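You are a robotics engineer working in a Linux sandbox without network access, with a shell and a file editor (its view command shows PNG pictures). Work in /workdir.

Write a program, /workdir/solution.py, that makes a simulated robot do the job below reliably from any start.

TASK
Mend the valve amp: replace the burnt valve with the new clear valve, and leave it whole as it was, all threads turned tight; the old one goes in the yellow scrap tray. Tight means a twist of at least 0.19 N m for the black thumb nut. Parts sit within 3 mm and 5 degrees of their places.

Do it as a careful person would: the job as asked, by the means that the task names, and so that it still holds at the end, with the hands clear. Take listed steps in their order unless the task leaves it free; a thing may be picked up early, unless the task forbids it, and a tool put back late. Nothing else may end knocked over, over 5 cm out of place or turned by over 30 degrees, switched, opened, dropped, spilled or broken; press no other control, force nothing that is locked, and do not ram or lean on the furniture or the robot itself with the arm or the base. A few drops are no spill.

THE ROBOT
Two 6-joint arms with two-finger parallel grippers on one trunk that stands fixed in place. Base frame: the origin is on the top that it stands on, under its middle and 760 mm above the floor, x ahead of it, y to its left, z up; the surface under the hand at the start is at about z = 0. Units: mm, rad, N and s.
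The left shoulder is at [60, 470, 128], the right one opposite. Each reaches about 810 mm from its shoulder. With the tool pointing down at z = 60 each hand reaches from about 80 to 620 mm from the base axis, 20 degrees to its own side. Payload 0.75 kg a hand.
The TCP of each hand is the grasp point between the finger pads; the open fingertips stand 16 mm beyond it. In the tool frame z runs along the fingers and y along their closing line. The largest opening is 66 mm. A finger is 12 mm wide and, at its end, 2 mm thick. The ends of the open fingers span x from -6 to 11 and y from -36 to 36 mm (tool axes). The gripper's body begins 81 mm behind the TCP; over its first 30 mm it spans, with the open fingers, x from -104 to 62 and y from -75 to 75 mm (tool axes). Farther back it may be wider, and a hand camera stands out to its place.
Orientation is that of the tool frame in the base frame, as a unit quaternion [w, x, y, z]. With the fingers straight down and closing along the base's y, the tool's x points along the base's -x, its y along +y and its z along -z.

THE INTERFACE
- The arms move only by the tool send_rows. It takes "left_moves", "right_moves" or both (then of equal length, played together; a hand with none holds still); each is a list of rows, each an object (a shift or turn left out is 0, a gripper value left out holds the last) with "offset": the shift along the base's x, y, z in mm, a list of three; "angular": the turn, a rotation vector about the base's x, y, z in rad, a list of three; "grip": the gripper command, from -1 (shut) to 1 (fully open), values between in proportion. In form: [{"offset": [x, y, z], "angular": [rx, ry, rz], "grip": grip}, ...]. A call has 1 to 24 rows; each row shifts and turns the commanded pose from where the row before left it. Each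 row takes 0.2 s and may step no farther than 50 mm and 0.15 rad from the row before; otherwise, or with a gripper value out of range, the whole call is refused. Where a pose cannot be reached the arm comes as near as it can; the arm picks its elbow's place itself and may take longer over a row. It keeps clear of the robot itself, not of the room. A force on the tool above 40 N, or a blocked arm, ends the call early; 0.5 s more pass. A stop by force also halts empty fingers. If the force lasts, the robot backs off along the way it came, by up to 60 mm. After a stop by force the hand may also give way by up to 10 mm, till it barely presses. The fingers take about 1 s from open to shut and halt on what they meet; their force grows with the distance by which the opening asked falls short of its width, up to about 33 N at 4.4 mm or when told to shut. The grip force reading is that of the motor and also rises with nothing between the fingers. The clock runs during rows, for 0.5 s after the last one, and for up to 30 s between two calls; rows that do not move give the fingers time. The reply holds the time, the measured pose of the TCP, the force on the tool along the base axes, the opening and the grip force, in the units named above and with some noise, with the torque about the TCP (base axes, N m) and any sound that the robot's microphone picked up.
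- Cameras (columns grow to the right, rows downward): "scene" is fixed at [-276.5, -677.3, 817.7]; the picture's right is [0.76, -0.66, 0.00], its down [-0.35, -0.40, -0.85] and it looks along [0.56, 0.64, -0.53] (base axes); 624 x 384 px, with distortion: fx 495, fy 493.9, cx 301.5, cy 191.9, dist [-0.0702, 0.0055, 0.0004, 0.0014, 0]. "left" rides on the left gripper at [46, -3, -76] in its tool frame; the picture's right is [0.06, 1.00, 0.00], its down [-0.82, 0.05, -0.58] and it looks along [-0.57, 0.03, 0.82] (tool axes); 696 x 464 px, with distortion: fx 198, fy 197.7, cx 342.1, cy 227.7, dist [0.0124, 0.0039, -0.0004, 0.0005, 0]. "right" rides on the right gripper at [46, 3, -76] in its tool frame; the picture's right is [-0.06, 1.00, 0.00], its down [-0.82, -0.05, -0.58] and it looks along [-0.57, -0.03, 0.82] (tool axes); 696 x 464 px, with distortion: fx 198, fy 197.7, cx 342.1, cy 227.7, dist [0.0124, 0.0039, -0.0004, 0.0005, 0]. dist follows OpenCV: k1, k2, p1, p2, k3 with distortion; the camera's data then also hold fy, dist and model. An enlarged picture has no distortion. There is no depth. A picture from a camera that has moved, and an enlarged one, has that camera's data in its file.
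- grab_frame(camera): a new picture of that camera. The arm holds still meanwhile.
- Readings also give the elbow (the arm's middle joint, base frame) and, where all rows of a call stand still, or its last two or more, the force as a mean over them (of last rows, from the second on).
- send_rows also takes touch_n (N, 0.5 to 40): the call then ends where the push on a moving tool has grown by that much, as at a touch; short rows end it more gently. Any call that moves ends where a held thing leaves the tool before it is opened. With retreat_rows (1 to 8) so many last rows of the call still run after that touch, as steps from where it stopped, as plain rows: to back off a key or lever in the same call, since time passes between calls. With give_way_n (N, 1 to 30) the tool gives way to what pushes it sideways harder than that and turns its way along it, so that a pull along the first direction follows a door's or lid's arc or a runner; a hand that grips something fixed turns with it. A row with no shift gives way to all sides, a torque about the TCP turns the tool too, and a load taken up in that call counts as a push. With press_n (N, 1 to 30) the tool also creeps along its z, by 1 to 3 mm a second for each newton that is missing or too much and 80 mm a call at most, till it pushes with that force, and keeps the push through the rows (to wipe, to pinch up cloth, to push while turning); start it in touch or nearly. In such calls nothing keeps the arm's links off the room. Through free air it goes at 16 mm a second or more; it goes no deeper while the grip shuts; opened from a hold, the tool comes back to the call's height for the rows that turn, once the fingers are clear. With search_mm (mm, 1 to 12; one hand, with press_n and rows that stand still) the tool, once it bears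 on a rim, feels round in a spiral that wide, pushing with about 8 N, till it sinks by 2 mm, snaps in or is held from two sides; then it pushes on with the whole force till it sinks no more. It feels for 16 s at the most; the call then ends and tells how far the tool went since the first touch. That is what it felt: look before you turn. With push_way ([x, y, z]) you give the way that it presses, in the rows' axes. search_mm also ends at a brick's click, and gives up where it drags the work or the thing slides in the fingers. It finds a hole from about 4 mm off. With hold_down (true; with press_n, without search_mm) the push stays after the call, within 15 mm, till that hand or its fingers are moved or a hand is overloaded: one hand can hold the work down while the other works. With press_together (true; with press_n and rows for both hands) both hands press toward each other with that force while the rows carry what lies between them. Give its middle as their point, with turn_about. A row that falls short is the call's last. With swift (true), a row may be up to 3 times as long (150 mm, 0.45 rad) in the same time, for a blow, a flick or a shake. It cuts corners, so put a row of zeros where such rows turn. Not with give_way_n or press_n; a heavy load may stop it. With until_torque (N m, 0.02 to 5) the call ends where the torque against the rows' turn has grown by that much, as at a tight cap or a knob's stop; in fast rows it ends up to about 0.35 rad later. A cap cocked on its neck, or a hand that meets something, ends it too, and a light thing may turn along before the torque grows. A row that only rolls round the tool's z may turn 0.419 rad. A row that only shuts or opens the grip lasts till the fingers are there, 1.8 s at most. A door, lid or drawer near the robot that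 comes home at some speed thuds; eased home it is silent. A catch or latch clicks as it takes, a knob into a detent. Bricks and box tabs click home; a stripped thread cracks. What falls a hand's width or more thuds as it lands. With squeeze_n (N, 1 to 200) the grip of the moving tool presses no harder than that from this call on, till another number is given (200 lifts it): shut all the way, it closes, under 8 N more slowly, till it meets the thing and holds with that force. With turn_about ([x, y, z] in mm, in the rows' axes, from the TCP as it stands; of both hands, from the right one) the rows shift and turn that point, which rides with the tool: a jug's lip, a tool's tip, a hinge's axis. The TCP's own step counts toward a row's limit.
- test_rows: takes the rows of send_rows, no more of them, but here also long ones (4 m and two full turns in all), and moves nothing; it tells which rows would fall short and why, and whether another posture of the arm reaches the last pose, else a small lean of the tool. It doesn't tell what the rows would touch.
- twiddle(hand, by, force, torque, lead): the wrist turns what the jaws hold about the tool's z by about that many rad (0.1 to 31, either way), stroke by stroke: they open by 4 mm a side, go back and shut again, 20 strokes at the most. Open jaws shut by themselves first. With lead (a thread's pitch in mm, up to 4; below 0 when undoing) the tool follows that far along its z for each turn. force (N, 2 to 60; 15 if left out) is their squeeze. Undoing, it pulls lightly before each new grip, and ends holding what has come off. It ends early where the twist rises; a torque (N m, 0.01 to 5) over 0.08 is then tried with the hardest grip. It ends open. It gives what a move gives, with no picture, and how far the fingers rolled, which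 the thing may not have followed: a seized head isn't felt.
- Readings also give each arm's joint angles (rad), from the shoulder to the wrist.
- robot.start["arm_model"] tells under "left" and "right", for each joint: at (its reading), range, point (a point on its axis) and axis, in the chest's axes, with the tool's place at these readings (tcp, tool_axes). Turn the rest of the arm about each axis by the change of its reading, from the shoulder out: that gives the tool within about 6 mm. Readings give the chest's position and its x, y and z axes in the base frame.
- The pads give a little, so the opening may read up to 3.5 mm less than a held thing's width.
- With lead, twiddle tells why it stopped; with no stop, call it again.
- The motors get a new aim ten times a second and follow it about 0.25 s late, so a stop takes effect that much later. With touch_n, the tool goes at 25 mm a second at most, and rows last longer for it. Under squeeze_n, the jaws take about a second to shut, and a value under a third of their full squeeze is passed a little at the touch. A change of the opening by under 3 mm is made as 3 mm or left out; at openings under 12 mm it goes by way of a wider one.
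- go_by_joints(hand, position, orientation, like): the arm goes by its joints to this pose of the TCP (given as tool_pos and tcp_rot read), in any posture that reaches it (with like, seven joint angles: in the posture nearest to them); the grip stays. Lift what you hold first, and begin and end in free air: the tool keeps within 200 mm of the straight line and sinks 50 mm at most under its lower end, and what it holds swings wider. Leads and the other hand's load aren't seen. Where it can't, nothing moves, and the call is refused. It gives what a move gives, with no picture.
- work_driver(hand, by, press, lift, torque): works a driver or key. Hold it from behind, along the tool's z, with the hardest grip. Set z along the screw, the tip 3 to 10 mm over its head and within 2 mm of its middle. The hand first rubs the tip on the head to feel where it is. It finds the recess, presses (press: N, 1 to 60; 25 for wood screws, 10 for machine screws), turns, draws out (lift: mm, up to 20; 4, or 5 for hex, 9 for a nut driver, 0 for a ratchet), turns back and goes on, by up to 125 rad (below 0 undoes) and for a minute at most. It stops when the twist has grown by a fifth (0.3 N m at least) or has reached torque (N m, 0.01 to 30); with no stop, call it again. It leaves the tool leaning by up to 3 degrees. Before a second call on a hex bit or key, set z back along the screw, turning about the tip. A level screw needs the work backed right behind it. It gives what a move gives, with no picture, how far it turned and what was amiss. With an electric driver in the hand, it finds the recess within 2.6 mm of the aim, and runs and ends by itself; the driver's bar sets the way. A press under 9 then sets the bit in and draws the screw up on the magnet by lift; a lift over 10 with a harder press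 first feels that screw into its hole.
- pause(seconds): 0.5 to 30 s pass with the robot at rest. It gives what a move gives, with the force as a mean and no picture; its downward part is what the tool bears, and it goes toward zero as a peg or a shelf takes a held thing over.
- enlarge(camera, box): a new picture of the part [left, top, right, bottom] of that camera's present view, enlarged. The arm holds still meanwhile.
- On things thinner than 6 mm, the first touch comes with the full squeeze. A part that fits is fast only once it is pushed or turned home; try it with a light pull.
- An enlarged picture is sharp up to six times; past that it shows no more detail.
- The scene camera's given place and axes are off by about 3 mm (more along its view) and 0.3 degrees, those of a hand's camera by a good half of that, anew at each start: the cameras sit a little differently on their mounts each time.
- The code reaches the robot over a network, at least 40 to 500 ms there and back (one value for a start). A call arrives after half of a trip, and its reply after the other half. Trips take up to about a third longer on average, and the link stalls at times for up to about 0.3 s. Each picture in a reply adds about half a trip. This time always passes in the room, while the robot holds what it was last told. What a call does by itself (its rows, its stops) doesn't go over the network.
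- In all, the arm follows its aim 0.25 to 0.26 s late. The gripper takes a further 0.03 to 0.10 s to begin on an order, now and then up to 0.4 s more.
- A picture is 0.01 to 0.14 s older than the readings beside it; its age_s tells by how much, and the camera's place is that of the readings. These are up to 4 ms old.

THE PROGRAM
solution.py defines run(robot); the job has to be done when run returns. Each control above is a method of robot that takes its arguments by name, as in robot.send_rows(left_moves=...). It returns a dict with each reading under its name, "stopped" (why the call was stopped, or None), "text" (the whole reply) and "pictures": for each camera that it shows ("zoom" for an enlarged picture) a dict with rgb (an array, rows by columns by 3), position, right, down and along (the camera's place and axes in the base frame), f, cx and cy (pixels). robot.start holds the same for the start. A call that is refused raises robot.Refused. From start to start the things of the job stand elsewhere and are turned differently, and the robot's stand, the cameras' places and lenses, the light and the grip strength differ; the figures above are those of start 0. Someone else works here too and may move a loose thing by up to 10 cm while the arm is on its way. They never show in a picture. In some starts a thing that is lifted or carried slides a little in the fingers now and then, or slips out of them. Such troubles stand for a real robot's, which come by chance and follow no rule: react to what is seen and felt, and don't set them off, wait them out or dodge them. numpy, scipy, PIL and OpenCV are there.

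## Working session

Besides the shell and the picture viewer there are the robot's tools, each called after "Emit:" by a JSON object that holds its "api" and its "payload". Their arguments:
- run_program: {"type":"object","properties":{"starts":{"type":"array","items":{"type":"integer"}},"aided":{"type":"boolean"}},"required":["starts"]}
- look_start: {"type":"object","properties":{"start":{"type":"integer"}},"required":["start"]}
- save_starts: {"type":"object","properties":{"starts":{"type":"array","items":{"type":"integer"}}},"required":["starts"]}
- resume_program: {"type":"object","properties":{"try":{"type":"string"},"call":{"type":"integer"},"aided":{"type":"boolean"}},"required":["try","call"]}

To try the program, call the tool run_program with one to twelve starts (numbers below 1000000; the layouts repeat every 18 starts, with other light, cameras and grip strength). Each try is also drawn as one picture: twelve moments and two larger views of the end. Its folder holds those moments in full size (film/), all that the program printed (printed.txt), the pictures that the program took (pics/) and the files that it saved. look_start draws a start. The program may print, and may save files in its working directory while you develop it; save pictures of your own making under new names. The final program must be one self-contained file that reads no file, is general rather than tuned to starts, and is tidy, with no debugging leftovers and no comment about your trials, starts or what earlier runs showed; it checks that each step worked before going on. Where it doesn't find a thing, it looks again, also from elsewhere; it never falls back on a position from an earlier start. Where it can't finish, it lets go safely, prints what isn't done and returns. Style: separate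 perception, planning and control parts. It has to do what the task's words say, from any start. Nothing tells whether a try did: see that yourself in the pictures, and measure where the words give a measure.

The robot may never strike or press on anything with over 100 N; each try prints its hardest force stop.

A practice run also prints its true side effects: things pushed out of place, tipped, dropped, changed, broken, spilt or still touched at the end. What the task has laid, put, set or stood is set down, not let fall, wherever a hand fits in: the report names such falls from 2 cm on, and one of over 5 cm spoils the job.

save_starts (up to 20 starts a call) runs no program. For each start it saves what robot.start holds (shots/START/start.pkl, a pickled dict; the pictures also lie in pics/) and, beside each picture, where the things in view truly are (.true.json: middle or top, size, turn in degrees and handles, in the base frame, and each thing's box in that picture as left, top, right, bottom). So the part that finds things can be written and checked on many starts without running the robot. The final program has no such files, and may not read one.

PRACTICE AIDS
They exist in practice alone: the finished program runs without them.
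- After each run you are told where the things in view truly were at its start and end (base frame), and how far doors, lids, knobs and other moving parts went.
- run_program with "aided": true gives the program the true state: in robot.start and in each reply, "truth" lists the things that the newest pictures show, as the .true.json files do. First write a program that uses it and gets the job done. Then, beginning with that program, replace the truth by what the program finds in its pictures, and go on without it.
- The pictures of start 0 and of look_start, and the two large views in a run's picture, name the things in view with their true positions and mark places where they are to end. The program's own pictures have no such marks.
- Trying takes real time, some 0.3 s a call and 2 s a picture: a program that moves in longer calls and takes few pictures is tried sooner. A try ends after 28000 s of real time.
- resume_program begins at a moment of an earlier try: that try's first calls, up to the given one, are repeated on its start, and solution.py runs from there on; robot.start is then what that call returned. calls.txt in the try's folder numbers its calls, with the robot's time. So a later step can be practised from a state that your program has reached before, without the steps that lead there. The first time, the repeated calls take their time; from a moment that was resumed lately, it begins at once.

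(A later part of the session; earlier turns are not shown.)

```bash
cd /workdir && cat src/p3_search.py
```

```text
class Plan:
    """A level slice of the room around a point, as one picture shows it."""

    def __init__(self, picture, camera, centre, reach, cell, blocked=None):
        steps = np.arange(-reach, reach + 0.1, cell)
        self.cell, self.points = cell, centre + np.stack(np.meshgrid(steps, steps, [0.0]), -1)[:, :, 0]
        seen = apply(inverse(camera @ picture.lens), self.points)
        self.pixels = picture.project(seen).astype(np.float32)
        self.valid = picture.shows(seen, 0)
        if blocked:
            self.valid[self.valid.copy()] = ~blocked(self.points[self.valid])

    def of(self, image):
        values = cv2.remap(image.astype(np.float32), self.pixels[..., 0], self.pixels[..., 1], cv2.INTER_LINEAR)
        return values * self.valid

    def within(self, pose, half):
        return np.all(abs(apply(inverse(pose), self.points)[..., :2]) < half, axis=-1)

    def find(self, values, half, band, count=1):
        """The best places for a rectangle (or a disc, given one radius) high in value, with a low band round it."""
        size = int((norm(half) + band) / self.cell)
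        grid = np.stack(np.meshgrid(*[np.arange(-size, size + 1) * self.cell] * 2), -1)
        yaws = np.arange(0, np.pi, 3 * DEG) if len(half) == 2 else [0.0]
        scores = []
        for yaw in yaws:
            local = abs(grid @ rot((0, 0, yaw))[:2, :2]) if len(half) == 2 else norm(grid, axis=-1, keepdims=True)
            outside = (local - half).max(-1)
            kernel = ((outside < 0) * 2.0 - (outside < band)) / (outside < 0).sum()
            scores.append(cv2.filter2D(values.astype(np.float32), -1, kernel, borderType=cv2.BORDER_CONSTANT))
        turns, best = np.argmax(scores, axis=0), np.max(scores, axis=0)
        places = []
        for _ in range(count):
            at = np.unravel_index(np.argmax(best), best.shape)
            places.append((float(best[at]), upright(self.points[at], yaws[turns[at]])))
            best[norm(self.points - self.points[at], axis=-1) < 1.7 * max(half)] = -np.inf
        return places


def by_score(rated):
    """The items of (score, item) pairs, best first."""
    return [item for _, item in sorted(rated, key=lambda pair: -pair[0])]


def find_mats(picture, camera, blocked=None):
    """The scores and poses, up to a half turn, of what looks like a blue mat with something red on it."""
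    plan, over = (Plan(picture, camera, (300, 0, MAT_HEIGHT + z), 750, 6, blocked) for z in (0, CHASSIS_HEIGHT))
    red = over.of(picture.mask("red"))
    return [(score, pose) for score, pose in plan.find(plan.of(picture.mask("blue")), MAT_HALF, 60, 3)
            if score > 0.08 and red[over.within(pose, np.subtract(MAT_HALF, 20))].mean() > 0.02]


def find_bars(picture):
    """The pixels of the two ends of each slim dark patch, once in either order."""
    labels = cv2.connectedComponents(picture.mask("dark").astype(np.uint8), connectivity=4)[1]
    bars = []
    for rows, columns in value_indices(labels, ignore_value=0).values():
        if len(rows) > 20:
            (across, along), axes = np.linalg.eigh(np.cov(columns, rows))
            if along > 4 * across and len(rows) > 9 * np.sqrt(abs(along * across)):
                ends = (columns.mean(), rows.mean()) + np.outer((-1, 1), np.sqrt(3 * along) * axes[:, 1])
                bars += [ends.ravel(), ends[::-1].ravel()]
    return np.reshape(bars, (-1, 4))


def find_grilles(picture):
    """The rows of five or more evenly spaced bars, each as the pixels of its bars' ends."""
    bars, rows, used = find_bars(picture), [], set()
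    near = cKDTree(bars)
    for first in range(len(bars) if len(bars) >= 10 else 0):
        for second in near.query(bars[first], 3)[1][1:]:
            row = [first, second]
            while True:
                step = bars[row[-1]] - bars[row[-2]]
                miss, following = near.query(bars[row[-1]] + step)
                if miss >= 0.35 * norm(step) or following in row:
                    break
                row.append(following)
            rows.append(np.array(row))
    for row in sorted(rows, key=len, reverse=True):
        if len(row) >= 5 and used.isdisjoint(row // 2):
            used.update(row // 2)
            yield bars[row].reshape(-1, 2)


def slotted_poses(picture, view):
    """The poses at which some of the guard's slots look like a row of bars in a picture taken from this pose."""
    lens = np.array([[picture.focal[0], 0, picture.centre[0]], [0, picture.focal[1], picture.centre[1]], [0, 0, 1]])
    for pixels in find_grilles(picture):
        count = len(pixels) // 2
        ends = np.array([(side * SLOT_HALF[0], slot * SLOT_PITCH, 0) for slot in range(count) for side in (-1, 1)])
        for turn, origin in zip(*cv2.solvePnPGeneric(ends, pixels, lens, picture.dist, flags=cv2.SOLVEPNP_IPPE)[1:3]):
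            pose = frame(rot(turn), origin.ravel())
            if pose[:3, 2] @ pose[:3, 3] > 0:
                pose = pose @ frame(rot((0, np.pi, 0)))
            yield from (view @ pose @ shift(y=-slot * SLOT_PITCH) for slot in SLOTS if slot + count - 1 in SLOTS)


def underside_poses(picture, view):
    """The poses at which a level end of the upturned guard looks like the edge of something grey in a close-up."""
    lines = cv2.createLineSegmentDetector().detect(picture.rgb.min(-1).astype(np.uint8))[0]
    grey, slopes = picture.mask("grey"), [frame(rot((slope * DEG, 0, 0))) for slope in range(-54, 55, 6)]
    for pixels in np.reshape([] if lines is None else lines, (-1, 2, 2)):
        rays = np.c_[(pixels - picture.centre) / picture.focal, (1, 1)] @ view[:3, :3].T
        rays /= abs(rays[:, 2:])
        corners = view[:3, 3] + rays * (2 * GUARD_HALF[0] - 1) / norm(rays[1] - rays[0])
        for x, y, _ in corners - corners[::-1]:
            end = upright(corners.mean(0), np.arctan2(y, x))
            inside = apply(inverse(view) @ end, [(-12, 14, 0), (12, 14, 0), (0, 40, 0)])
            if -40 < end[2, 3] < STUD_HEIGHT + 20 and picture.shows(inside).all():
                columns, rows = picture.project(inside).astype(int).T
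                if grey[rows, columns].all():
                    yield from (end @ slope @ shift(0, GUARD_HALF[1], GUARD_DEPTH) @ UNDERSIDE for slope in slopes)


class Sign:
    """How a loose part shows from above: as a patch of a colour, so far over its support.

    The part has one of the given poses on that patch, shifted by up to reach. It counts as found
    where the given share of its outline lies on edges, in a picture with the given zoom.
    """

    def __init__(self, colour, half, height, poses, reach, doubt, share, zoom=3.0):
        self.colour, self.half, self.height = colour, half, height
        self.poses, self.reach, self.doubt, self.share, self.zoom = poses, reach, doubt, share, zoom


def lying(length, yaw=0.0, slope=0.0):
    """The pose of a round part that lies with its middle at the origin, or with one end propped up from there."""
    middle = upright((0, 0, 0.45 * length * abs(slope)), yaw)
    return middle @ frame(rot((0, slope - np.pi / 2, 0))) @ shift(z=-length / 2)


FALLEN_NUTS = [shift(z=-8.0), *(raised(lying(NUT_HEIGHT, yaw * DEG), NUT_RADIUS - 8.0) for yaw in range(0, 360, 15))]
UNDERSIDE = frame(rot((0, np.pi, 0)), (0, 0, -GUARD_DEPTH))
FALLEN_VALVES = [lying(VALVE_HEIGHT, yaw * DEG, slope * DEG) @ shift(z=18)
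                 for yaw in range(0, 360, 8) for slope in (-22, 0, 22, 42)]
SIGNS = {
    "nut": Sign("dark", (NUT_RADIUS + 3,), 8.0, FALLEN_NUTS, 7.5, spread(2.5, 3, 4), 0.66, 5.5),
    "guard": Sign("grey", GUARD_HALF, GUARD_DEPTH, [shift()], 6, spread(4, 6, 8, 4), 0.68),
    "valve": Sign("dark", (VALVE_RADIUS + 3,), VALVE_RADIUS, FALLEN_VALVES, 21, (5, 2, 3, 4 * DEG, 10 * DEG, 0), 0.54),
}


class Bench(World):
    """The world of this job: a board with the amp, a spare valve and the scrap tray on it."""

    GRIP_PLAY = np.array([0.4, 0, 1.0, 0, 0.6 * DEG, 0])

    def __init__(self, chain, mount):
        super().__init__(chain, mount)
        self.board, self.amp = self.add("board", BOARD), self.add("amp", AMP)
        self.guard, self.tray = self.add("guard", GUARD), self.add("tray", TRAY)
        self.nuts = [self.add("thumb nut", NUT) for _ in STUDS]
        self.valves = [self.add("fitted valve", VALVE) for _ in SOCKETS]
        self.spare = self.add("new valve", CLEAR_VALVE)
        self.taken_from = None

    @property
    def held(self):
        return next((body for body in self.parts if body.parent is self.hand), None)

    def take(self, body):
        """From now on the part goes with the hand, midway between the fingers."""
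        self.taken_from, seat = (body.parent, self.pose(body, body.parent)), self.pose(body, self.hand)
        seat[1, 3] = seat[1, 2] * (seat[:3, 2] @ seat[:3, 3])
        self.put(body, self.hand, seat, spread(0.2, 0.5, 0.4, 0.5 * (body is self.guard)))

    def lose(self, body):
        """Gives a part up for lost. What is left of its estimate is the place where it last rested."""
        body.last_seen = self.middle(body)
        rest = self.taken_from if body is self.held else (body.parent, self.pose(body, body.parent))
        self.put(body, *rest, spread(0, 0))
        body.located = False

    def lies(self, body):
        return body is not self.guard and tilt_of(self.pose(body)) > 45 * DEG

    def on_edge(self, body):
        return body is self.guard and abs(self.pose(body, self.hand if body is self.held else None)[2, 0]) > 0.6

    def upturned(self, body):
        return body is self.guard and not self.on_edge(body) and self.pose(body)[2, 2] < 0

    def on_rim(self, body):
        return body.kind == "nut" and body is not self.held and self.lies(body)

    def middle(self, body, on=None):
        return apply(self.pose(body, on), {"valve": VALVE_MIDDLE, "nut": NUT_HEIGHT / 2}.get(body.kind, 0) * UP)

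    def offset(self, body, seat):
        """How far a part lies beside and over a seat on the amp, and by how much it is turned from it."""
        pose = inverse(seat) @ self.pose(body, self.amp)
        turn = norm(rotvec(pose[:3, :3])) if body is self.guard else tilt_of(pose)
        return norm(pose[:2, 3]), pose[2, 3], turn

    def sits(self, body, seat, height=11.0):
        """Whether a part is on a seat of the amp, or at most so far over it."""
        beside, over, turn = self.offset(body, seat)
        return body is not self.held and beside < 4 and over < height and turn < 10 * DEG

    def in_tray(self, body):
        middle = self.middle(body, self.tray)
        return body is not self.held and np.all(abs(middle[:2]) < np.subtract(TRAY_HALF, 15)) and middle[2] < 28

    def blocked(self, picture, by_parts=False):
        """A test for the points that the fingers hide in the present view, and the parts too if asked."""
        layout = self.layout(self.state)
        if by_parts:
            return lambda points: Fit(self, picture).hidden(points, layout, margin=2.0)
        return lambda points: self.behind_fingers(apply(inverse(layout[self.camera][0]), points))

    def plan(self, picture, centre, reach, cell, by_parts=False):
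        return Plan(picture, self.pose(self.camera), centre, reach, cell, self.blocked(picture, by_parts))

    def calibrate(self, picture):
        """Takes the camera's true place on the hand from where a picture shows the empty fingers."""
        fit = FingerFit(self, picture).track()
        if fit.shows(self.hand, 0.6):
            fit.accept()

    def update(self, picture):
        """Follows all located parts in a new picture."""
        for body in (self.board, self.amp):
            self.loosen(body, spread(0.15, 0, 0, 0.03))
        if self.guard.parent is self.amp:
            self.loosen(self.guard, spread(0.6, 0, 0, 0.25))
        if self.held:
            play = twist_map(inverse(self.held.seat)) * self.GRIP_PLAY
            self.cov[self.held.slot, self.held.slot] += play @ play.T
        fit = self.check_slide(self.check_hand(Fit(self, picture).track()))
        fit.accept()
        if self.guard.located and self.guard.parent is not self.amp:
            self.count_slots(picture)
            fit.match(2)
        return fit

    def check_hand(self, fit):
        """The fit, or a clearly better one that has the hand farther off its expected place."""
        before, (count, share) = self.snapshot(), fit.agreement(self.board, self.amp)
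        if count > 40 and share < 0.6:
            self.loosen(self.hand, 5 * self.HAND_ERROR)
            freer = Fit(self, fit.picture).track()
            if freer.agreement(self.board, self.amp)[1] > 0.75:
                return freer
            self.restore(before)
        return fit

    def check_slide(self, fit):
        """The fit, or a clearly better one that has the held part slid along the fingers, or the guard tipped."""
        before, body = self.snapshot(), self.held
        if body and not fit.shows(body, 0.8):
            seat, doubt = self.pose(body, self.hand), spread(0.2, 1.5, 0.4, 0.5 * (body is self.guard))
            seats = [raised(seat, way) for way in (-3, 2, 5, 8)]
            seats += [seat @ frame(rot((angle * DEG, 0, 0))) for angle in (-9, -6, -3, 3, 6, 9) if body is self.guard]
            guesses = [[(body, self.hand, each, doubt)] for each in seats]
            share, slid = fit.agreement(body)[1], self.choose(fit.picture, guesses, [body])
            if slid.shows(body, share + 0.12):
                return slid
            self.restore(before)
        return fit

    def count_slots(self, picture):
        """The guard also fits a picture when it is placed whole slots off; this moves it to where it fits best."""
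        seat, along, rated = self.guard.seat, self.pose(self.guard, self.guard.parent)[:3, 1], []
        for slots in range(-3, 4):
            self.guard.seat, fit = shift(*slots * SLOT_PITCH * along) @ seat, Fit(self, picture)
            fit.match(2)
            rated.append((fit.score(self.guard) + 5 * (slots == 0), self.guard.seat))
        self.guard.seat = by_score(rated)[0]

    def choose(self, picture, guesses, judged):
        """Tries each guess, a list of arguments for put, and keeps the one that fits the picture best."""
        before, trials = self.snapshot(), []
        for guess in guesses:
            self.restore(before)
            for placing in guess:
                self.put(*placing)
            fit = Fit(self, picture).track()
            trials.append((fit.score(*judged), (fit, self.snapshot())))
        fit, best = by_score(trials)[0]
        self.restore(best)
        return fit

    def mats(self, picture):
        return by_score(find_mats(picture, self.pose(self.camera), self.blocked(picture)))

    def find_amp(self, picture, mat):
        """The pose of the red chassis on or at this mat, up to a half turn, or None."""
        plan = self.plan(picture, mat[:3, 3] + CHASSIS_HEIGHT * UP, 420, 3)
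        red = plan.of(picture.mask("red")) * plan.within(mat, np.add(MAT_HALF, 30))
        score, pose = plan.find(red, CHASSIS_HALF, 25)[0]
        return raised(pose, -CHASSIS_HEIGHT) if score > 0.08 else None

    def untouched(self):
        """The placings of all parts as they are before the repair."""
        return [(self.guard, self.amp, shift(*GUARD_AT, GUARD_HEIGHT), spread(0.5, 0.05, 0.05, 0.25)),
                (self.spare, self.board, shift(*BLOCK_AT, BLOCK_HEIGHT), spread(0.5, 0.1)),
                *((nut, self.amp, shift(*at, GUARD_HEIGHT), spread(0.1, 0.1)) for nut, at in zip(self.nuts, STUDS)),
                *((valve, self.amp, shift(*at, SOCKET_HEIGHT), spread(0.1, 0.2, 0.3))
                  for valve, at in zip(self.valves, SOCKETS))]

    def discover(self, picture):
        """Locates the board and the amp in a view from above. True if they are seen beyond doubt."""
        if not self.held:
            self.calibrate(picture)
        if self.amp.located:
            fit = Fit(self, picture).track()
            if fit.shows(BOARD[0], 0.65) and fit.shows(AMP[0], 0.65):
                fit.accept()
                return True
        parts = [] if self.amp.located else self.untouched()
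        turns = [upright((0, 0, 0), yaw) for yaw in (0, np.pi)]
        for mat in self.mats(picture):
            amp, before = self.find_amp(picture, mat), self.snapshot()
            if amp is None:
                continue
            guesses = [[(self.board, None, mat @ first, spread(30, 2, 0.1, 4)),
                        (self.amp, self.board, inverse(mat @ first) @ amp @ second, spread(12, 0.1, 0.03, 3)), *parts]
                       for first in turns for second in turns]
            fit = self.choose(picture, guesses, self.bodies)
            if fit.shows(self.board, 0.65) and fit.shows(self.amp) and (not parts or fit.shows(self.guard, 0.6)):
                fit.accept()
                return True
            self.restore(before)
        return False

    def on_board(self, pose):
        """A pose at the mat's height as a seat on the board, lowered to the table where it is beside the mat."""
        seat = inverse(self.pose(self.board)) @ pose
        return seat if np.all(abs(seat[:2, 3]) < np.add(MAT_HALF, 5)) else raised(seat, -MAT_HEIGHT)

    def tray_colour(self, picture, plan):
        """Where a plan has the tray's colour. Off the mat, only a pure yellow tells it from wood."""
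        pale = picture.mask("warm") | picture.mask("glaring") & ~picture.mask("blue")
        return np.where(plan.within(self.pose(self.board), MAT_HALF), plan.of(pale), plan.of(picture.mask("yellow")))

    def find_tray(self, picture):
        """Locates the tray, if most of it is in view."""
        self.tray.located, board = False, self.pose(self.board)
        plan = self.plan(picture, board[:3, 3] + 15 * UP, 440, 3.5, by_parts=True)
        yellow = self.tray_colour(picture, plan) * plan.within(board, np.add(MAT_HALF, 130))
        score, pose = plan.find(yellow + 0.5 * ~plan.valid, TRAY_HALF, 20)[0]
        if score > 0.47:
            self.put(self.tray, self.board, self.on_board(raised(pose, -15)), spread(0, 0))
        return self.tray.located

    def tray_floor(self, picture):
        """The shares of the tray's floor, as far as it is in view, that are yellow and that something dark covers."""
        tray = self.pose(self.tray)
        plan = self.plan(picture, tray[:3, 3] + (TRAY_HEIGHT + 3) * UP, 70, 2, by_parts=True)
        floor = plan.within(tray, np.subtract(TRAY_HALF, 6)) & plan.valid
        if not floor.any():
            return 0.0, 0.0
        light = plan.of(picture.rgb.max(-1))[floor]
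        return self.tray_colour(picture, plan)[floor].mean(), np.mean(light < 0.35 * np.percentile(light, 70))

    def supports(self, body):
        """The level tops that a loose part may lie on, each with its half size."""
        tops = [(self.board, shift(-60), np.add(MAT_HALF, (90, 150))),
                (self.amp, shift(z=CHASSIS_HEIGHT), CHASSIS_HALF), (self.guard, shift(), GUARD_HALF)]
        if body is self.guard:
            tops = [tops[0], (self.amp, shift(z=GUARD_HEIGHT - GUARD_DEPTH), np.add(CHASSIS_HALF, 30))]
        return [(top, self.pose(top) @ at, half) for top, at, half in tops if top.located and top is not self.held]

    def patches(self, body, picture):
        """The patches of a picture that are likeliest to be a lost part, as poses on the board."""
        sign, rated = SIGNS[body.kind], []
        mask, hidden = picture.mask(sign.colour), self.blocked(picture, by_parts=True)
        for top, surface, half in self.supports(body):
            plan = self.plan(picture, surface[:3, 3] + sign.height * UP, max(half) + max(sign.half) + 20, 2.5)
            for score, patch in plan.find(plan.of(mask), sign.half, 6, 40):
                point = patch[:3, 3]
                if score > 0.15 and np.all(abs(apply(inverse(surface), point)[:2]) < half) and not hidden(point[None]):
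                    seat = self.on_board(patch) if top is self.board else inverse(self.pose(self.board)) @ patch
                    rated.append((score - norm((point - body.last_seen)[:2]) / 1000, seat))
        return by_score(rated)[:4]

    def likely_seats(self, body, patch, picture):
        """The poses on the board that a part may have at a patch. On other parts, a nut can only lie flat."""
        sign = SIGNS[body.kind]
        seats = [patch @ pose for pose in sign.poses]
        if body is self.guard:
            view = self.pose(self.camera, self.board) @ picture.lens
            for poses in (slotted_poses(picture, view), underside_poses(picture, view)):
                resting = [pose for pose in poses if -30 < pose[2, 3] - GUARD_HALF[1] * abs(pose[2, 1]) < STUD_HEIGHT]
                if resting:
                    return seats + resting
        return seats[:1] if body.kind == "nut" and patch[2, 3] > sign.height + 5 else seats

    def recognise(self, body, patch, picture):
        """Locates a lost part, if a close picture shows it at this patch."""
        sign, before, rated = SIGNS[body.kind], self.snapshot(), []
        for seat in self.likely_seats(body, patch, picture):
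            self.put(body, self.board, seat, sign.doubt)
            contrast, way = Fit(self, picture).slide(body, sign.reach)
            rated.append((contrast, shift(*way @ self.pose(self.board)[:3, :3]) @ body.seat))
        self.restore(before)
        return self.confirm([(body, self.board, seat, sign.doubt) for seat in by_score(rated)[:3]], picture, sign.share)

    def recall(self, body, picture):
        """Locates a lost part, if a close picture shows it where it last rested."""
        return self.confirm([(body, body.parent, body.seat, spread(2, 2, 2, 2 * (body is self.guard)))], picture, 0.58)

    def confirm(self, placings, picture, share):
        body, before = placings[0][0], self.snapshot()
        fit = self.choose(picture, [[placing] for placing in placings], [body])
        if fit.shows(body, share) and fit.agreement(body)[0] > 40 and self.genuine(body, fit):
            fit.accept()
        else:
            self.restore(before)
        return body.located

    def genuine(self, body, fit):
        """Tells a fallen valve from the other one, and the guard's plain underside, by its holes, from other strips."""
        if self.upturned(body):
            return fit.shows(GUARD[0], 0.65) and fit.agreement(*GUARD_HOLES)[1] > 0.6
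        return body.kind != "valve" or not self.lies(body) or self.sooty(fit.picture, body) != (body is self.spare)

    def light_on(self, picture, body, points):
        """The logarithm of the brightness at a grid of points on a part."""
        pose = inverse(self.pose(self.camera) @ picture.lens) @ self.pose(body)
        return CUES["light"](picture.colours(picture.project(apply(pose, points))))

    def gloss(self, picture, valve):
        """How strongly the top of a valve mirrors the room: a good valve's does, a burnt one's is dull."""
        dome = [lathe([(radius, VALVE_HEIGHT - 0.03 * radius ** 2)]) for radius in np.arange(3, 12.1, 0.5)]
        light = self.light_on(picture, valve, dome)
        return float(np.mean(abs(light[2:] - light[:-2])) + np.mean(abs(light - np.roll(light, 1, axis=1))))

    def sooty(self, picture, valve):
        """Whether a lying valve is much darker at its waist than at its top, as a burnt one is."""
        light = self.light_on(picture, valve, [[(13, y, z + d) for y in range(-6, 7) for d in range(-4, 5)]
                                               for z in (32, 56)])
        waist, top = np.median(light, axis=1)
        return waist < top - 0.45
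```

```bash
cd /workdir && grep -n "" runs/080_start102/log.txt | grep -v "lag\|settled" | sed -n '1,600p' | grep -n "==\|^[0-9]*:- \|not shown" | tail -70 | cut -c1-200
```

```text
491:706:- spot
493:708:   not shown guard 382/0.04
495:710:   not shown guard 399/0.01
496:711:- travel
498:714:- spot
500:716:   not shown guard 387/0.04
502:718:   not shown guard 120/0.50
503:719:   not shown guard 122/0.46
504:720:- travel
506:723:- spot
508:725:   not shown guard 371/0.08
510:727:   not shown guard 101/0.49
511:728:   not shown guard 312/0.10
512:729:   not shown guard 146/0.39
514:731:- retreat
516:733:- survey
518:736:- travel
522:741:- spot
524:743:   not shown guard 302/0.02
526:745:   not shown guard 159/0.13
527:746:   not shown guard 532/0.07
528:747:- travel
530:750:- spot
532:752:   not shown guard 351/0.01
534:754:   not shown guard 52/0.27
535:755:   not shown guard 49/0.27
536:756:   not shown guard 46/0.07
537:757:- travel
539:760:- spot
541:762:   not shown guard 277/0.02
543:764:   not shown guard 83/0.30
544:765:   not shown guard 70/0.67
545:766:   not shown guard 172/0.31
546:767:   not shown guard 230/0.07
547:768:- travel
549:771:- spot
551:773:   not shown guard 365/0.03
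553:775:   not shown guard 324/0.42
554:776:   not shown guard 59/0.64
555:777:   not shown guard 31/0.35
556:778:- travel
558:781:- spot
560:783:   not shown guard 401/0.04
562:785:   not shown guard 447/0.50
563:786:   not shown guard 126/0.28
564:787:   not shown guard 236/0.45
565:788:   not shown guard 0/0.00
566:789:- travel
568:792:- spot
570:794:   not shown guard 86/0.16
572:796:   not shown guard 57/0.47
573:797:   not shown guard 2/0.50
574:798:- travel
576:801:- spot
578:803:   not shown guard 402/0.02
580:805:   not shown guard 85/0.60
581:806:   not shown guard 258/0.47
582:807:   not shown guard 257/0.18
583:808:- travel
585:811:- spot
587:813:   not shown guard 199/0.03
589:815:   not shown guard 139/0.45
590:816:   not shown guard 98/0.17
591:817:- travel
593:820:- spot
595:822:   not shown guard 236/0.09
597:824:   not shown guard 65/0.37
598:825:   not shown guard 20/0.50
599:826:   not shown guard 11/0.73
600:827:   not shown guard 213/0.45
```

```bash
cd /workdir && sed -n '380,580p' runs/080_start102/log.txt | grep -v "lag\|settled" | cut -c1-190 | head -130
```

```text
#151 1r [0.0 0.0 0.0] 0.00 g66 t 246.9 p [242.9 155.8 188.2] J6 -0.517 F [1.0 -0.3 1.1] T [0.03 0.04 0.01] op 65.7 0.1  
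#152 look board:46/0.98 amp:117/0.84 guard:351/0.97 | hand [-27.6 1.9 178.0 0.2 -0.0 -89.8] corr [0.2 0.2 -0.2 -0.1 -0.1 0.1]
#153 2r [2.5 -1.5 -14.6] -0.01 t 248.3 p [244.9 152.0 174.3] J6 -0.529 F [-0.6 0.1 2.7] T [0.05 0.01 0.06] op 65.7 0.1  
#154 4r [0.8 1.3 -18.4] 0.01 t 249.8 p [244.7 153.2 156.7] J6 -0.531 F [-1.1 -1.0 2.1] T [0.05 -0.04 0.11] op 65.7 0.2  
#155 look board:37/0.97 amp:51/0.65 guard:440/0.97 | hand [-25.6 -0.8 146.5 -0.1 -0.1 -90.4] corr [-0.0 0.1 -0.2 -0.1 -0.1 -0.0]
#156 2r [1.1 -0.7 5.9] 0.00 t 251.2 p [245.1 154.8 156.6] J6 -0.527 F [-0.9 3.0 -1.1] T [-0.08 0.01 -0.05] op 65.7 0.0  
#157 2r [-0.1 -1.1 -0.2] 0.00 t 252.3 p [245.4 155.0 156.6] J6 -0.525 F [-1.4 2.2 -1.1] T [0.04 0.04 -0.06] op 65.7 0.1  
#158 2r [-0.3 -0.4 -0.0] 0.00 t 253.3 p [245.7 154.0 156.6] J6 -0.525 F [-0.8 2.4 -0.9] T [0.06 -0.02 -0.08] op 65.7 0.0  
#159 1r [0.0 0.0 0.0] 0.00 g0 squeeze_n=28 t 254.8 p [246.1 153.7 156.6] J6 -0.518 F [-0.1 0.8 0.9] T [0.24 -0.02 0.05] op 47.7 26.0  
- lift
#160 7r [1.6 -0.8 25.7] 0.00 t 256.9 p [246.2 153.4 174.4] J6 -0.518 F [0.6 -0.9 -4.2] T [-0.05 0.00 -0.04] op 47.7 26.0  
#161 2r [-0.3 0.3 17.8] 0.00 t 257.9 p [246.5 153.1 191.8] J6 -0.518 F [0.0 -0.2 -5.8] T [-0.02 -0.01 -0.03] op 47.7 25.9  
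#162 look board:35/0.80 amp:37/1.00 guard:434/0.91 | hand [-24.0 -0.8 181.5 0.3 -0.4 -89.6] corr [0.0 -0.0 -0.1 -0.0 -0.0 0.1] | held [-24.1 -0.9 176.1 0.1 -0.1 0.2] grip [0.0 0.1 5.4 0.2 -0
   T steel valve guard [241.0, 149.0, 181.0] -90.0 0
- park
- travel
#163 2r [-0.1 0.3 14.3] 0.00 t 259.8 p [247.2 152.4 206.2] J6 -0.518 F [0.6 0.4 -4.6] T [-0.04 0.02 -0.05] op 47.7 26.0  
#164 6r [0.0 0.0 0.0] 1.07 t 261.6 p [247.3 152.2 208.4] J6 0.552 F [0.5 2.3 -2.9] T [-0.03 -0.01 -0.08] op 47.7 25.7  
#165 16r [21.2 194.4 -155.9] 0.48 t 265.5 p [267.3 346.0 66.1] J6 0.569 F [0.9 -1.0 0.4] T [-0.01 0.07 -0.01] op 47.7 26.8  
#166 look board:24/0.96 amp:40/0.93 guard:434/0.95 nut0:50/0.98 nut1:13/0.92 | hand [-0.3 190.7 55.4 0.3 0.2 0.8] corr [-0.3 -0.2 -0.1 -0.0 -0.1 -0.1] | held [-0.3 190.7 50.0 -0.1 0.0 90.6] 
   T steel valve guard [264.0, 341.0, 55.0] 1.0 0
#167 4r [-0.4 -1.5 -31.1] -0.03 t 267.7 p [269.7 343.8 34.2] J6 0.557 F [0.8 -0.4 0.4] T [0.01 0.05 0.08] op 47.7 26.1  
#168 4r [-2.3 0.4 -7.4] 0.01 t 269.2 p [267.5 345.0 29.0] J6 0.553 F [0.8 -0.1 13.2] T [0.25 0.05 -0.03] op 47.7 25.7  
- release
#169 2r [4.7 -1.6 6.5] -0.01 t 270.3 p [267.5 345.0 29.0] J6 0.553 F [0.9 -0.3 -0.4] T [0.00 -0.18 -0.02] op 47.7 26.3  
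   bear 0 [0.0 0.0 0.0 0.0 -0.0 0.0]
#170 1r [0.0 0.0 0.0] 0.00 g66 t 271.3 p [267.4 345.1 29.0] J6 0.550 F [0.2 0.2 -0.5] T [0.03 0.02 0.01] op 65.7 0.0  
#171 5r [3.1 -0.9 40.9] 0.00 t 273.0 p [268.8 345.6 66.4] J6 0.545 F [0.1 0.9 -2.7] T [-0.06 -0.01 -0.01] op 65.7 0.0  
#172 look board:36/0.94 amp:38/0.92 guard:330/0.97 nut0:50/0.96 nut1:16/1.00 | hand [1.1 190.7 56.0 0.1 -0.4 -0.8] corr [-0.2 0.1 0.2 0.0 -0.0 0.0]
- reach
- travel
#173 13r [-6.7 4.9 -11.0] 0.01 t 276.9 p [268.9 348.5 64.2] J6 0.545 F [0.7 -0.4 2.1] T [0.03 0.05 -0.01] op 65.7 0.0  
#174 1r [0.0 0.0 0.0] 0.00 g66 t 277.8 p [269.0 348.4 63.7] J6 0.545 F [0.7 0.3 1.8] T [0.01 0.06 -0.05] op 65.7 0.1  
#175 look board:44/0.75 amp:34/0.91 guard:284/0.05 nut0:52/0.94 nut1:14/0.93 | hand [1.2 193.4 53.1 0.3 0.1 -0.2] corr [-0.2 -0.1 -0.1 -0.1 0.1 0.0]
   not shown guard 284/0.05
#176 look board:44/0.73 amp:34/0.91 guard:227/0.06 nut0:52/1.00 nut1:13/0.92 | hand [1.1 193.5 53.1 0.3 0.2 -0.2] corr [-0.0 0.0 -0.0 -0.0 0.0 -0.0]
   not shown guard 227/0.06
- retreat
#177 14r [0.0 0.0 139.9] 0.00 t 282.6 p [266.4 347.7 196.7] J6 0.534 F [-0.5 -0.1 -1.4] T [0.00 -0.10 0.07] op 65.7 0.1  
#178 go_by_joints t 283.5 p [266.1 348.0 195.7] J6 0.534 F [0.7 0.6 2.0] T [-0.02 0.03 -0.08] op 65.7 0.1  
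- survey
#179 1r [0.0 0.0 0.0] 0.00 g66 t 284.3 p [266.1 348.1 195.6] J6 0.536 F [-0.7 0.0 1.1] T [0.00 0.07 -0.08] op 65.7 0.0  
- travel
#180 10r [-12.4 -194.4 137.3] 0.03 t 287.1 p [255.0 152.1 326.6] J6 1.012 F [-2.0 5.0 -4.4] T [-0.02 -0.02 -0.07] op 65.7 0.1  
   calibrate [47.64 -2.02 -78.15 -28.25 -26.46 83.58]
   discover True [267.8 148.1 11.3 0.1 0.0 -0.3] [-0.0 -0.3 0.0 0.0 0.0 0.0] [-0.7 -0.1 -0.2 2.9 -1.1 0.2]
- spot
#182 look board:73/0.95 amp:158/0.89 nut0:32/0.91 nut1:33/0.85 v0:22/0.45 v1:23/0.30 new:19/0.74 | hand [-15.1 -0.9 316.7 0.2 0.0 -0.6] corr [-0.0 0.0 0.0 -0.0 -0.0 -0.0]
   not shown guard 310/0.04
   patches guard ['[244 310 24]', '[132 452 13]', '[297 165 152]', '[157 150 13]']
   confirm True [262.0 309.5 24.5 -2.0 -2.3 -91.5] mid [262.0 309.5 24.5]
   T steel valve guard [258.0, 311.0, 18.0] -1.0 0
#185 look board:89/1.00 amp:308/0.85 guard:217/1.00 nut0:36/0.94 nut1:36/0.92 v0:53/0.45 v1:53/0.62 | hand [-15.2 -1.0 316.1 0.1 0.1 -0.6] corr [-0.1 -0.0 -0.1 0.0 -0.0 -0.0]
- shove
- reach
- travel
#186 2r [-0.8 1.4 -0.6] -0.00 t 292.6 p [255.3 151.6 326.6] J6 1.012 F [2.4 -3.3 3.3] T [0.05 0.08 -0.08] op 65.7 0.1  
#187 8r [0.0 0.0 0.0] -3.11 t 294.8 p [255.5 151.9 324.0] J6 -2.084 F [2.3 -3.4 3.9] T [0.07 0.07 0.05] op 65.7 0.0  
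#188 16r [-86.4 129.9 -270.4] -0.09 t 298.8 p [167.5 284.6 63.1] J6 -2.105 F [-0.8 -0.8 0.7] T [0.06 -0.02 0.05] op 65.7 0.0  
#189 1r [0.0 0.0 0.0] 0.00 g0 t 301.2 p [166.7 285.7 61.1] J6 -2.107 F [-0.4 -1.5 0.0] T [0.03 0.01 0.05] op 0.0 21.7  
#190 look board:56/1.00 amp:60/0.85 guard:128/1.00 nut0:9/0.78 | hand [-104.9 130.7 50.8 -0.2 0.0 178.6] corr [-0.0 0.4 0.2 -0.0 -0.1 -0.1]
#191 2r [1.9 -1.8 -16.6] 0.01 t 302.8 p [168.6 282.0 46.1] J6 -2.101 F [0.4 -0.5 2.1] T [0.03 0.04 -0.03] op 0.0 21.7  
#192 3r [-0.8 -0.1 -16.4] -0.00 t 304.1 p [168.3 282.0 30.7] J6 -2.091 F [0.8 0.1 1.9] T [0.03 0.04 -0.03] op 0.0 21.7  
#193 look board:15/1.00 amp:44/0.66 guard:131/0.98 | hand [-102.5 127.3 20.3 0.0 -0.1 179.4] corr [-0.1 0.1 0.1 -0.0 -0.1 0.1]
#194 19r [1.2 55.8 2.6] 0.00 t 309.1 p [167.0 335.3 32.9] J6 -2.222 F [0.6 -3.9 0.6] T [-0.04 -0.04 0.09] op 0.0 22.0  
#195 6r [1.0 -3.8 179.3] 0.03 t 310.9 p [167.2 340.0 201.7] J6 -2.232 F [-0.9 -0.2 -2.2] T [-0.04 -0.04 0.07] op 0.0 21.8  
#196 1r [0.0 0.0 0.0] 0.00 g66 t 312.6 p [166.9 340.2 203.3] J6 -2.232 F [-0.3 -0.3 -1.9] T [-0.01 0.00 0.00] op 65.7 0.0  
- spot
#197 look board:73/0.92 amp:94/0.85 nut0:33/0.88 v0:10/0.70 v1:20/0.35 | hand [-105.6 184.2 192.8 -0.9 -1.0 179.1] corr [0.5 0.1 0.1 0.0 -0.1 0.1]
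   not shown guard 330/0.02
   patches guard ['[175 358 24]', '[137 535 13]', '[270 280 152]']
   not shown guard 121/0.64
   not shown guard 48/0.44
   not shown guard 216/0.07
- travel
#202 2r [0.6 0.6 1.3] 0.00 t 319.3 p [167.5 339.3 206.5] J6 -2.232 F [-0.7 1.1 -1.7] T [-0.01 -0.06 -0.02] op 65.7 0.1  
#203 7r [0.0 0.0 0.0] 2.86 t 321.5 p [168.7 337.5 208.2] J6 0.630 F [-0.3 0.5 -1.5] T [-0.02 0.06 -0.09] op 65.7 0.1  
#204 7r [106.5 -18.9 81.3] 0.31 t 323.5 p [271.9 316.6 288.9] J6 0.646 F [-2.3 1.5 -2.6] T [-0.10 -0.03 -0.07] op 65.7 0.1  
- spot
#205 look board:83/0.89 amp:158/0.75 nut0:33/0.88 nut1:33/0.82 v0:17/0.76 v1:25/0.56 new:20/0.90 | hand [2.5 161.8 278.9 -0.0 0.0 0.2] corr [0.2 0.2 0.4 -0.1 0.0 0.0]
   not shown guard 415/0.06
   patches guard ['[267 317 24]', '[152 457 13]', '[290 130 152]']
   confirm True [268.3 319.7 23.9 -0.6 0.7 66.7] mid [268.3 319.7 23.9]
   T steel valve guard [264.0, 321.0, 18.0] -23.0 0
#208 look board:112/0.99 amp:240/0.77 guard:247/1.00 nut0:41/0.95 nut1:41/0.88 v0:17/0.47 v1:59/0.71 | hand [2.4 161.6 278.0 -0.1 0.1 0.3] corr [0.1 0.1 -0.1 -0.0 0.0 0.0]
- reach
- travel
#209 13r [-11.9 10.1 -231.0] -0.47 t 332.1 p [263.4 327.1 63.8] J6 0.374 F [1.8 -0.7 2.1] T [0.04 0.05 -0.03] op 65.7 0.0  
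#210 1r [0.0 0.0 0.0] 0.00 g66 t 333.0 p [263.3 327.3 63.2] J6 0.374 F [0.9 0.4 1.7] T [0.02 0.02 0.01] op 65.7 0.0  
#211 look board:31/0.97 amp:97/0.85 guard:360/0.97 nut0:23/0.78 nut1:50/0.94 | hand [-5.0 174.4 53.3 -7.4 -16.4 -23.1] corr [-0.1 0.0 -0.0 -0.0 0.1 0.0]
#212 2r [0.3 -1.7 -16.4] -0.00 t 334.7 p [264.7 326.9 47.2] J6 0.403 F [1.1 1.3 2.6] T [-0.01 0.08 -0.03] op 65.7 0.1  
#213 4r [-1.0 -1.3 -18.6] -0.00 t 336.1 p [263.2 324.5 28.5] J6 0.429 F [1.0 1.2 2.2] T [0.04 0.07 -0.04] op 65.7 0.1  
#214 look board:13/1.00 amp:86/0.90 guard:501/0.93 nut0:21/1.00 nut1:60/0.87 | hand [-4.4 172.5 18.9 -7.6 -16.5 -23.0] corr [-0.1 -0.0 0.2 -0.1 0.1 0.1]
#215 1r [0.0 0.0 0.0] 0.00 g0 squeeze_n=28 t 338.3 p [262.7 325.1 28.1] J6 0.445 F [1.2 2.3 4.0] T [0.03 0.15 -0.08] op 47.7 26.4  
- lift
#216 2r [6.9 -4.5 13.1] 0.01 t 339.3 p [264.3 323.5 33.3] J6 0.433 F [1.0 0.5 -5.6] T [-0.04 0.00 -0.03] op 47.7 25.6  
#217 2r [1.3 -0.9 20.7] 0.01 t 340.6 p [265.6 323.5 54.5] J6 0.387 F [0.6 0.6 -4.1] T [-0.04 -0.01 -0.03] op 47.7 25.5  
#218 look board:19/0.95 amp:64/0.77 guard:492/0.93 nut0:17/0.94 nut1:56/0.95 | hand [-2.4 170.8 45.1 -6.9 -15.2 -22.4] corr [0.2 0.0 0.3 0.0 0.0 0.1] | held [1.9 168.9 39.6 1.7 1.7 67.7] gri
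   T steel valve guard [267.0, 319.0, 44.0] -22.0 2
- park
- travel
#219 17r [-6.2 23.4 1.8] 0.39 t 345.6 p [265.8 342.5 63.8] J6 0.984 F [1.4 1.4 -0.2] T [0.06 0.04 -0.06] op 47.7 26.0  
#220 look board:20/0.95 amp:32/0.91 guard:490/0.96 nut0:56/0.93 nut1:34/0.82 | hand [-4.6 189.3 52.2 0.2 -18.7 0.3] corr [-0.1 -0.5 -0.1 -0.0 0.0 -0.0] | held [0.4 189.3 46.8 0.6 0.3 90.4] g
   T steel valve guard [265.0, 340.0, 51.0] 0.0 1
#221 4r [-0.5 0.8 -28.0] -0.00 t 347.7 p [264.7 342.2 35.7] J6 1.072 F [0.5 -0.5 0.9] T [0.08 0.06 -0.02] op 47.7 25.9  
#222 5r [-0.7 -0.5 -8.1] -0.01 t 349.4 p [263.6 342.9 29.8] J6 1.084 F [-2.8 1.1 8.9] T [0.28 0.18 0.11] op 47.7 26.1  
- release
#223 2r [2.4 -1.3 5.5] 0.00 t 350.5 p [263.7 342.9 29.8] J6 1.089 F [0.6 -0.4 -0.5] T [-0.01 -0.04 -0.05] op 47.7 26.3  
   bear 0 [-0.1 -0.0 0.0 -0.0 0.0 0.0]
#224 1r [0.0 0.0 0.0] 0.00 g66 t 351.5 p [263.1 341.4 29.8] J6 1.079 F [0.1 0.4 -0.8] T [-0.03 0.04 -0.02] op 65.7 0.1  
#225 5r [2.1 -2.4 39.8] 0.01 t 353.2 p [264.5 342.3 66.2] J6 0.967 F [-0.3 0.6 -2.6] T [-0.02 -0.04 0.00] op 65.7 0.0  
#226 look board:34/0.94 amp:35/0.91 guard:353/0.96 nut0:56/0.96 nut1:34/0.91 | hand [-5.5 189.1 55.3 -0.9 -19.1 0.0] corr [0.1 -0.3 0.4 0.1 0.1 0.1]
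- reach
- travel
#227 15r [-1.3 10.4 -10.0] 0.02 t 357.6 p [266.7 349.1 65.4] J6 0.559 F [1.3 0.7 2.4] T [-0.01 0.05 -0.08] op 65.7 0.0  
#228 1r [0.0 0.0 0.0] 0.00 g66 t 358.4 p [266.9 349.0 64.9] J6 0.559 F [0.9 0.0 1.9] T [-0.01 0.06 -0.06] op 65.7 0.1  
#229 look board:36/0.94 amp:34/0.91 guard:331/0.96 nut0:52/0.96 nut1:10/0.80 | hand [-1.2 194.1 54.1 0.1 -0.1 0.6] corr [-0.1 0.0 -0.3 -0.0 0.0 0.0]
#230 3r [-0.7 -4.1 -17.9] -0.01 t 360.3 p [266.5 345.3 46.9] J6 0.567 F [1.2 -0.2 1.0] T [0.03 0.08 -0.02] op 65.7 0.1  
#231 4r [-0.1 0.4 -18.5] -0.00 t 361.7 p [267.2 343.3 27.3] J6 0.567 F [0.1 -0.1 0.9] T [0.01 0.08 0.08] op 65.7 0.0  
#232 look board:30/0.93 amp:16/1.00 guard:449/0.96 nut0:61/0.92 | hand [-0.3 189.2 16.2 0.2 0.2 0.4] corr [0.1 0.1 -0.4 -0.1 0.1 0.1]
#233 2r [2.4 -1.8 5.4] -0.01 t 363.4 p [266.4 344.1 27.8] J6 0.564 F [1.7 -1.3 -1.5] T [0.01 0.02 0.06] op 65.7 0.1  
#234 2r [-0.2 0.6 0.8] -0.00 t 364.4 p [266.2 344.4 28.5] J6 0.559 F [0.8 -1.4 -1.7] T [0.02 0.02 0.04] op 65.7 0.1  
#235 1r [0.0 0.0 0.0] 0.00 g0 squeeze_n=28 t 365.9 p [265.4 344.7 28.8] J6 0.559 F [0.5 0.2 0.2] T [-0.03 -0.04 0.04] op 47.7 26.4  
- lift
#236 4r [2.2 -1.4 12.1] 0.00 t 367.3 p [265.1 345.2 38.0] J6 0.557 F [-0.1 -0.4 -3.5] T [0.03 -0.07 0.06] op 47.7 25.7  
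#237 2r [-0.6 1.0 19.4] 0.00 t 368.4 p [264.8 346.8 55.6] J6 0.555 F [0.2 0.9 -4.6] T [-0.03 -0.05 -0.05] op 47.7 25.7  
#238 look board:23/1.00 amp:30/0.90 guard:434/0.96 nut0:54/0.96 | hand [-3.5 191.9 44.9 1.1 1.2 -0.3] corr [-0.2 -0.1 0.3 0.0 -0.1 0.0] | held [-2.8 192.0 40.1 1.1 -0.1 89.9] grip [-0.1 0.8 
   T steel valve guard [262.0, 342.0, 45.0] 0.0 1
#239 5r [-3.2 4.6 151.6] 0.02 t 370.6 p [266.0 346.3 207.0] J6 0.557 F [0.2 0.0 -3.2] T [0.03 -0.05 0.05] op 47.7 26.1  
#240 6r [0.0 0.0 0.0] -1.08 t 372.6 p [266.8 347.6 210.1] J6 -0.522 F [0.9 0.0 -2.8] T [0.01 0.03 0.09] op 47.7 26.4  
```

```bash
cd /workdir && awk '/== RECOVER/{f=1} f' runs/080_start103/log.txt | grep -v "lag\|settled" | cut -c1-260 | head -70; ls runs/080_start103 | head -80 | tr '\n' ' '; cat dev/rp.py | head -60
```

```text
== RECOVER
- retreat
#193 go_by_joints t 285.0 p [249.5 248.3 206.6] J6 0.571 F [-0.5 1.1 0.9] T [-0.06 -0.05 0.00] op 65.7 0.1  
- survey
#194 1r [0.0 0.0 0.0] 0.00 g66 t 285.8 p [249.4 248.3 206.5] J6 0.571 F [-1.2 0.3 0.7] T [-0.06 -0.03 0.00] op 65.7 0.0  
- travel
#195 7r [1.2 -93.3 128.4] 0.22 t 287.8 p [251.9 155.4 330.7] J6 0.972 F [-2.8 3.5 -4.3] T [-0.03 0.00 -0.01] op 65.7 0.1  
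   calibrate [47.80 -3.43 -77.83 -28.17 -26.50 83.53]
   discover True [269.1 153.4 11.7 0.0 -0.0 0.3] [0.1 -0.4 -0.1 0.0 -0.0 0.0] [0.3 -0.2 0.2 -1.8 -1.1 1.5]
- spot
#197 look board:77/0.96 amp:160/0.81 nut0:32/0.91 nut1:33/0.91 v0:22/0.68 v1:23/0.52 new:20/0.50 | hand [-12.2 2.5 319.0 -0.4 -0.1 -1.1] corr [-0.1 0.0 -0.0 -0.0 -0.0 0.0]
   not shown guard 299/0.00
   patches guard ['[353 172 153]', '[136 445 14]', '[173 225 25]', '[228 42 153]']
   not shown guard 28/0.64
   not shown guard 287/0.09
   not shown guard 162/0.24
   not shown guard 51/0.33
- travel
#203 6r [7.6 98.8 -40.0] 0.02 t 298.6 p [259.7 250.8 291.9] J6 0.791 F [2.9 -3.5 2.5] T [0.02 0.06 0.04] op 65.7 0.0  
- spot
#204 look board:91/0.92 amp:166/0.73 nut0:32/0.91 nut1:34/0.85 v0:21/0.81 v1:25/0.76 new:23/0.65 | hand [-3.5 99.5 280.0 -0.5 -0.5 -0.3] corr [-0.0 0.3 0.1 0.1 -0.0 -0.0]
   not shown guard 393/0.04
   patches guard ['[334 207 153]', '[153 432 14]', '[323 370 25]', '[336 -10 25]']
   not shown guard 143/0.62
   not shown guard 352/0.14
   not shown guard 97/0.54
- travel
#210 4r [-38.1 39.3 -2.5] 0.01 t 315.4 p [221.8 290.2 291.1] J6 0.792 F [2.3 -2.5 3.2] T [-0.06 0.00 -0.05] op 65.7 0.0  
- spot
#211 look board:94/0.94 amp:124/0.64 nut0:33/0.79 nut1:33/0.91 v0:17/1.00 v1:23/0.78 new:21/0.81 | hand [-40.9 139.1 279.1 -0.1 0.2 -0.1] corr [0.0 -0.1 0.1 -0.1 -0.0 0.0]
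   not shown guard 406/0.04
   patches guard ['[113 457 14]', '[378 382 14]', '[209 247 153]', '[148 220 14]']
   not shown guard 83/0.30
   not shown guard 123/0.58
   not shown guard 63/0.33
   confirm True [125.3 236.6 62.8 -58.2 -83.5 -84.9] mid [125.3 236.6 62.8]
   T steel valve guard [121.0, 227.0, 59.0] -1.0 90
#217 look board:145/0.94 amp:229/0.70 guard:205/0.94 nut0:40/0.90 nut1:40/0.93 v0:49/0.76 v1:59/0.76 | hand [-40.9 138.9 278.6 -0.1 0.3 -0.0] corr [0.2 0.2 -0.5 -0.1 0.0 -0.0]
- reach
- travel
#218 10r [-109.3 -60.0 -171.2] 0.01 t 328.7 p [111.4 234.2 122.5] J6 1.738 F [1.2 -0.2 2.1] T [0.04 0.05 0.00] op 65.7 0.1  
#219 1r [0.0 0.0 0.0] 0.00 g44 t 330.1 p [111.6 234.5 121.0] J6 1.742 F [0.3 0.0 1.1] T [-0.01 0.05 0.05] op 43.9 0.1  
#220 look board:66/0.89 amp:77/0.61 guard:50/0.90 v1:33/0.55 | hand [-152.7 78.5 111.0 0.3 -20.7 -0.9] corr [0.9 0.1 0.3 -0.3 -0.2 -0.2]
#221 2r [-0.9 -0.9 -16.2] 0.00 t 331.4 p [110.5 233.2 106.7] J6 1.768 F [0.5 0.1 1.8] T [0.04 0.02 -0.02] op 43.9 0.0  
#222 4r [0.4 0.1 -18.9] 0.00 t 332.8 p [110.8 234.1 87.9] J6 1.792 F [0.2 0.7 2.1] T [0.06 0.02 -0.01] op 43.9 0.1  
#223 look board:18/0.78 amp:78/0.65 guard:63/0.90 v1:33/0.58 | hand [-154.0 77.5 77.6 0.1 -20.2 -1.2] corr [0.3 -0.4 -0.1 -0.0 0.2 -0.0]
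#224 1r [0.0 0.0 0.0] 0.00 g0 squeeze_n=28 t 335.0 p [111.8 234.3 87.7] J6 1.801 F [0.6 0.1 2.7] T [-0.10 0.04 0.04] op 12.4 23.6  
#225 24r [-0.4 -0.3 126.2] -0.01 t 340.5 p [110.4 234.8 203.8] J6 1.646 F [-0.6 -0.7 -4.4] T [-0.02 0.01 0.01] op 12.4 23.3  
#226 14r [0.4 -0.7 64.7] -0.01 t 343.8 p [108.9 233.4 272.9] J6 1.559 F [-0.7 2.8 -4.3] T [-0.07 0.07 0.02] op 12.4 23.3  
!! TROUBLE there is no free place for the guard
- retreat
#227 1r [0.0 0.0 1.2] 0.00 t 345.4 p [108.7 233.0 274.2] J6 1.555 F [-0.1 3.1 -4.8] T [-0.08 0.07 0.00] op 12.4 23.3  
#228 go_by_joints t 346.2 p [108.3 233.0 272.4] J6 1.555 F [-0.2 -0.1 0.2] T [0.00 -0.02 0.01] op 12.4 23.3  
- survey
- travel
#229 8r [141.0 -77.1 60.1] 0.00 t 348.5 p [249.1 156.2 326.5] J6 0.998 F [-1.9 4.3 -6.5] T [-0.07 -0.07 0.00] op 12.4 23.5  
   discover True [268.8 153.6 11.6 0.0 -0.1 0.4] [0.3 -0.2 -0.1 0.0 0.0 -0.0] [0.2 -0.2 0.3 -1.8 -1.1 1.5]
- park
!! TROUBLE there is no free place for the guard
cpu 51.123858788999996
L004d.pkl L004d.png L005.pkl L005.png L008.pkl L008.png L009.pkl L009.png L012.pkl L012.png L017.pkl L017.png L024.pkl L024.png L030.pkl L030.png L038.pkl L038.png L044.pkl L044.png L050.pkl L050.png L058.pkl L058.png L065.pkl L065.png L069.pkl L069.png L075.pkl L075.png L076.pkl L076.png L079.pkl L079.png L080.pkl L080.png L083.pkl L083.png L089.pkl L089.png L099.pkl L099.png L105.pkl L105.png L112.pkl L112.png L119.pkl L119.png L125.pkl L125.png L134.pkl L134.png L142.pkl L142.png L146.pkl L146.png L152.pkl L152.png L153.pkl L153.png L156.pkl L156.png L159.pkl L159.png L164.pkl L164.png L168.pkl L168.png L174.pkl L174.png L177.pkl L177.png L180.pkl L180.png L185.pkl L185.png L196d.pkl L196d.png L197.pkl L197.png import sys; sys.path.insert(0,'/workdir/dev')
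from S import *
import glob,os,json
def pics(run):
    r='/workdir/runs/'+run; fs=sorted(glob.glob(r+'/pics/*.png'),key=lambda f:int(os.path.basename(f).split('_')[0]))[3:]
    calls=[int(l.split()[0]) for l in open(r+'/calls.txt') if l.split()[-1] in('grab_frame','enlarge')]
    return dict(zip(calls,fs))
def pic(f):
    d=json.load(open(f[:-4]+'.json')); d['rgb']=np.array(Image.open(f).convert('RGB')); return Picture(d)
def mount_of(w,p): return inverse(w.chain.forward(w.joints)[0])@p.pose
def goto(w,p,M,op=None):
    w.follow(w.chain.solve(p.pose@inverse(M),w.joints),w.opening if op is None else op)
```

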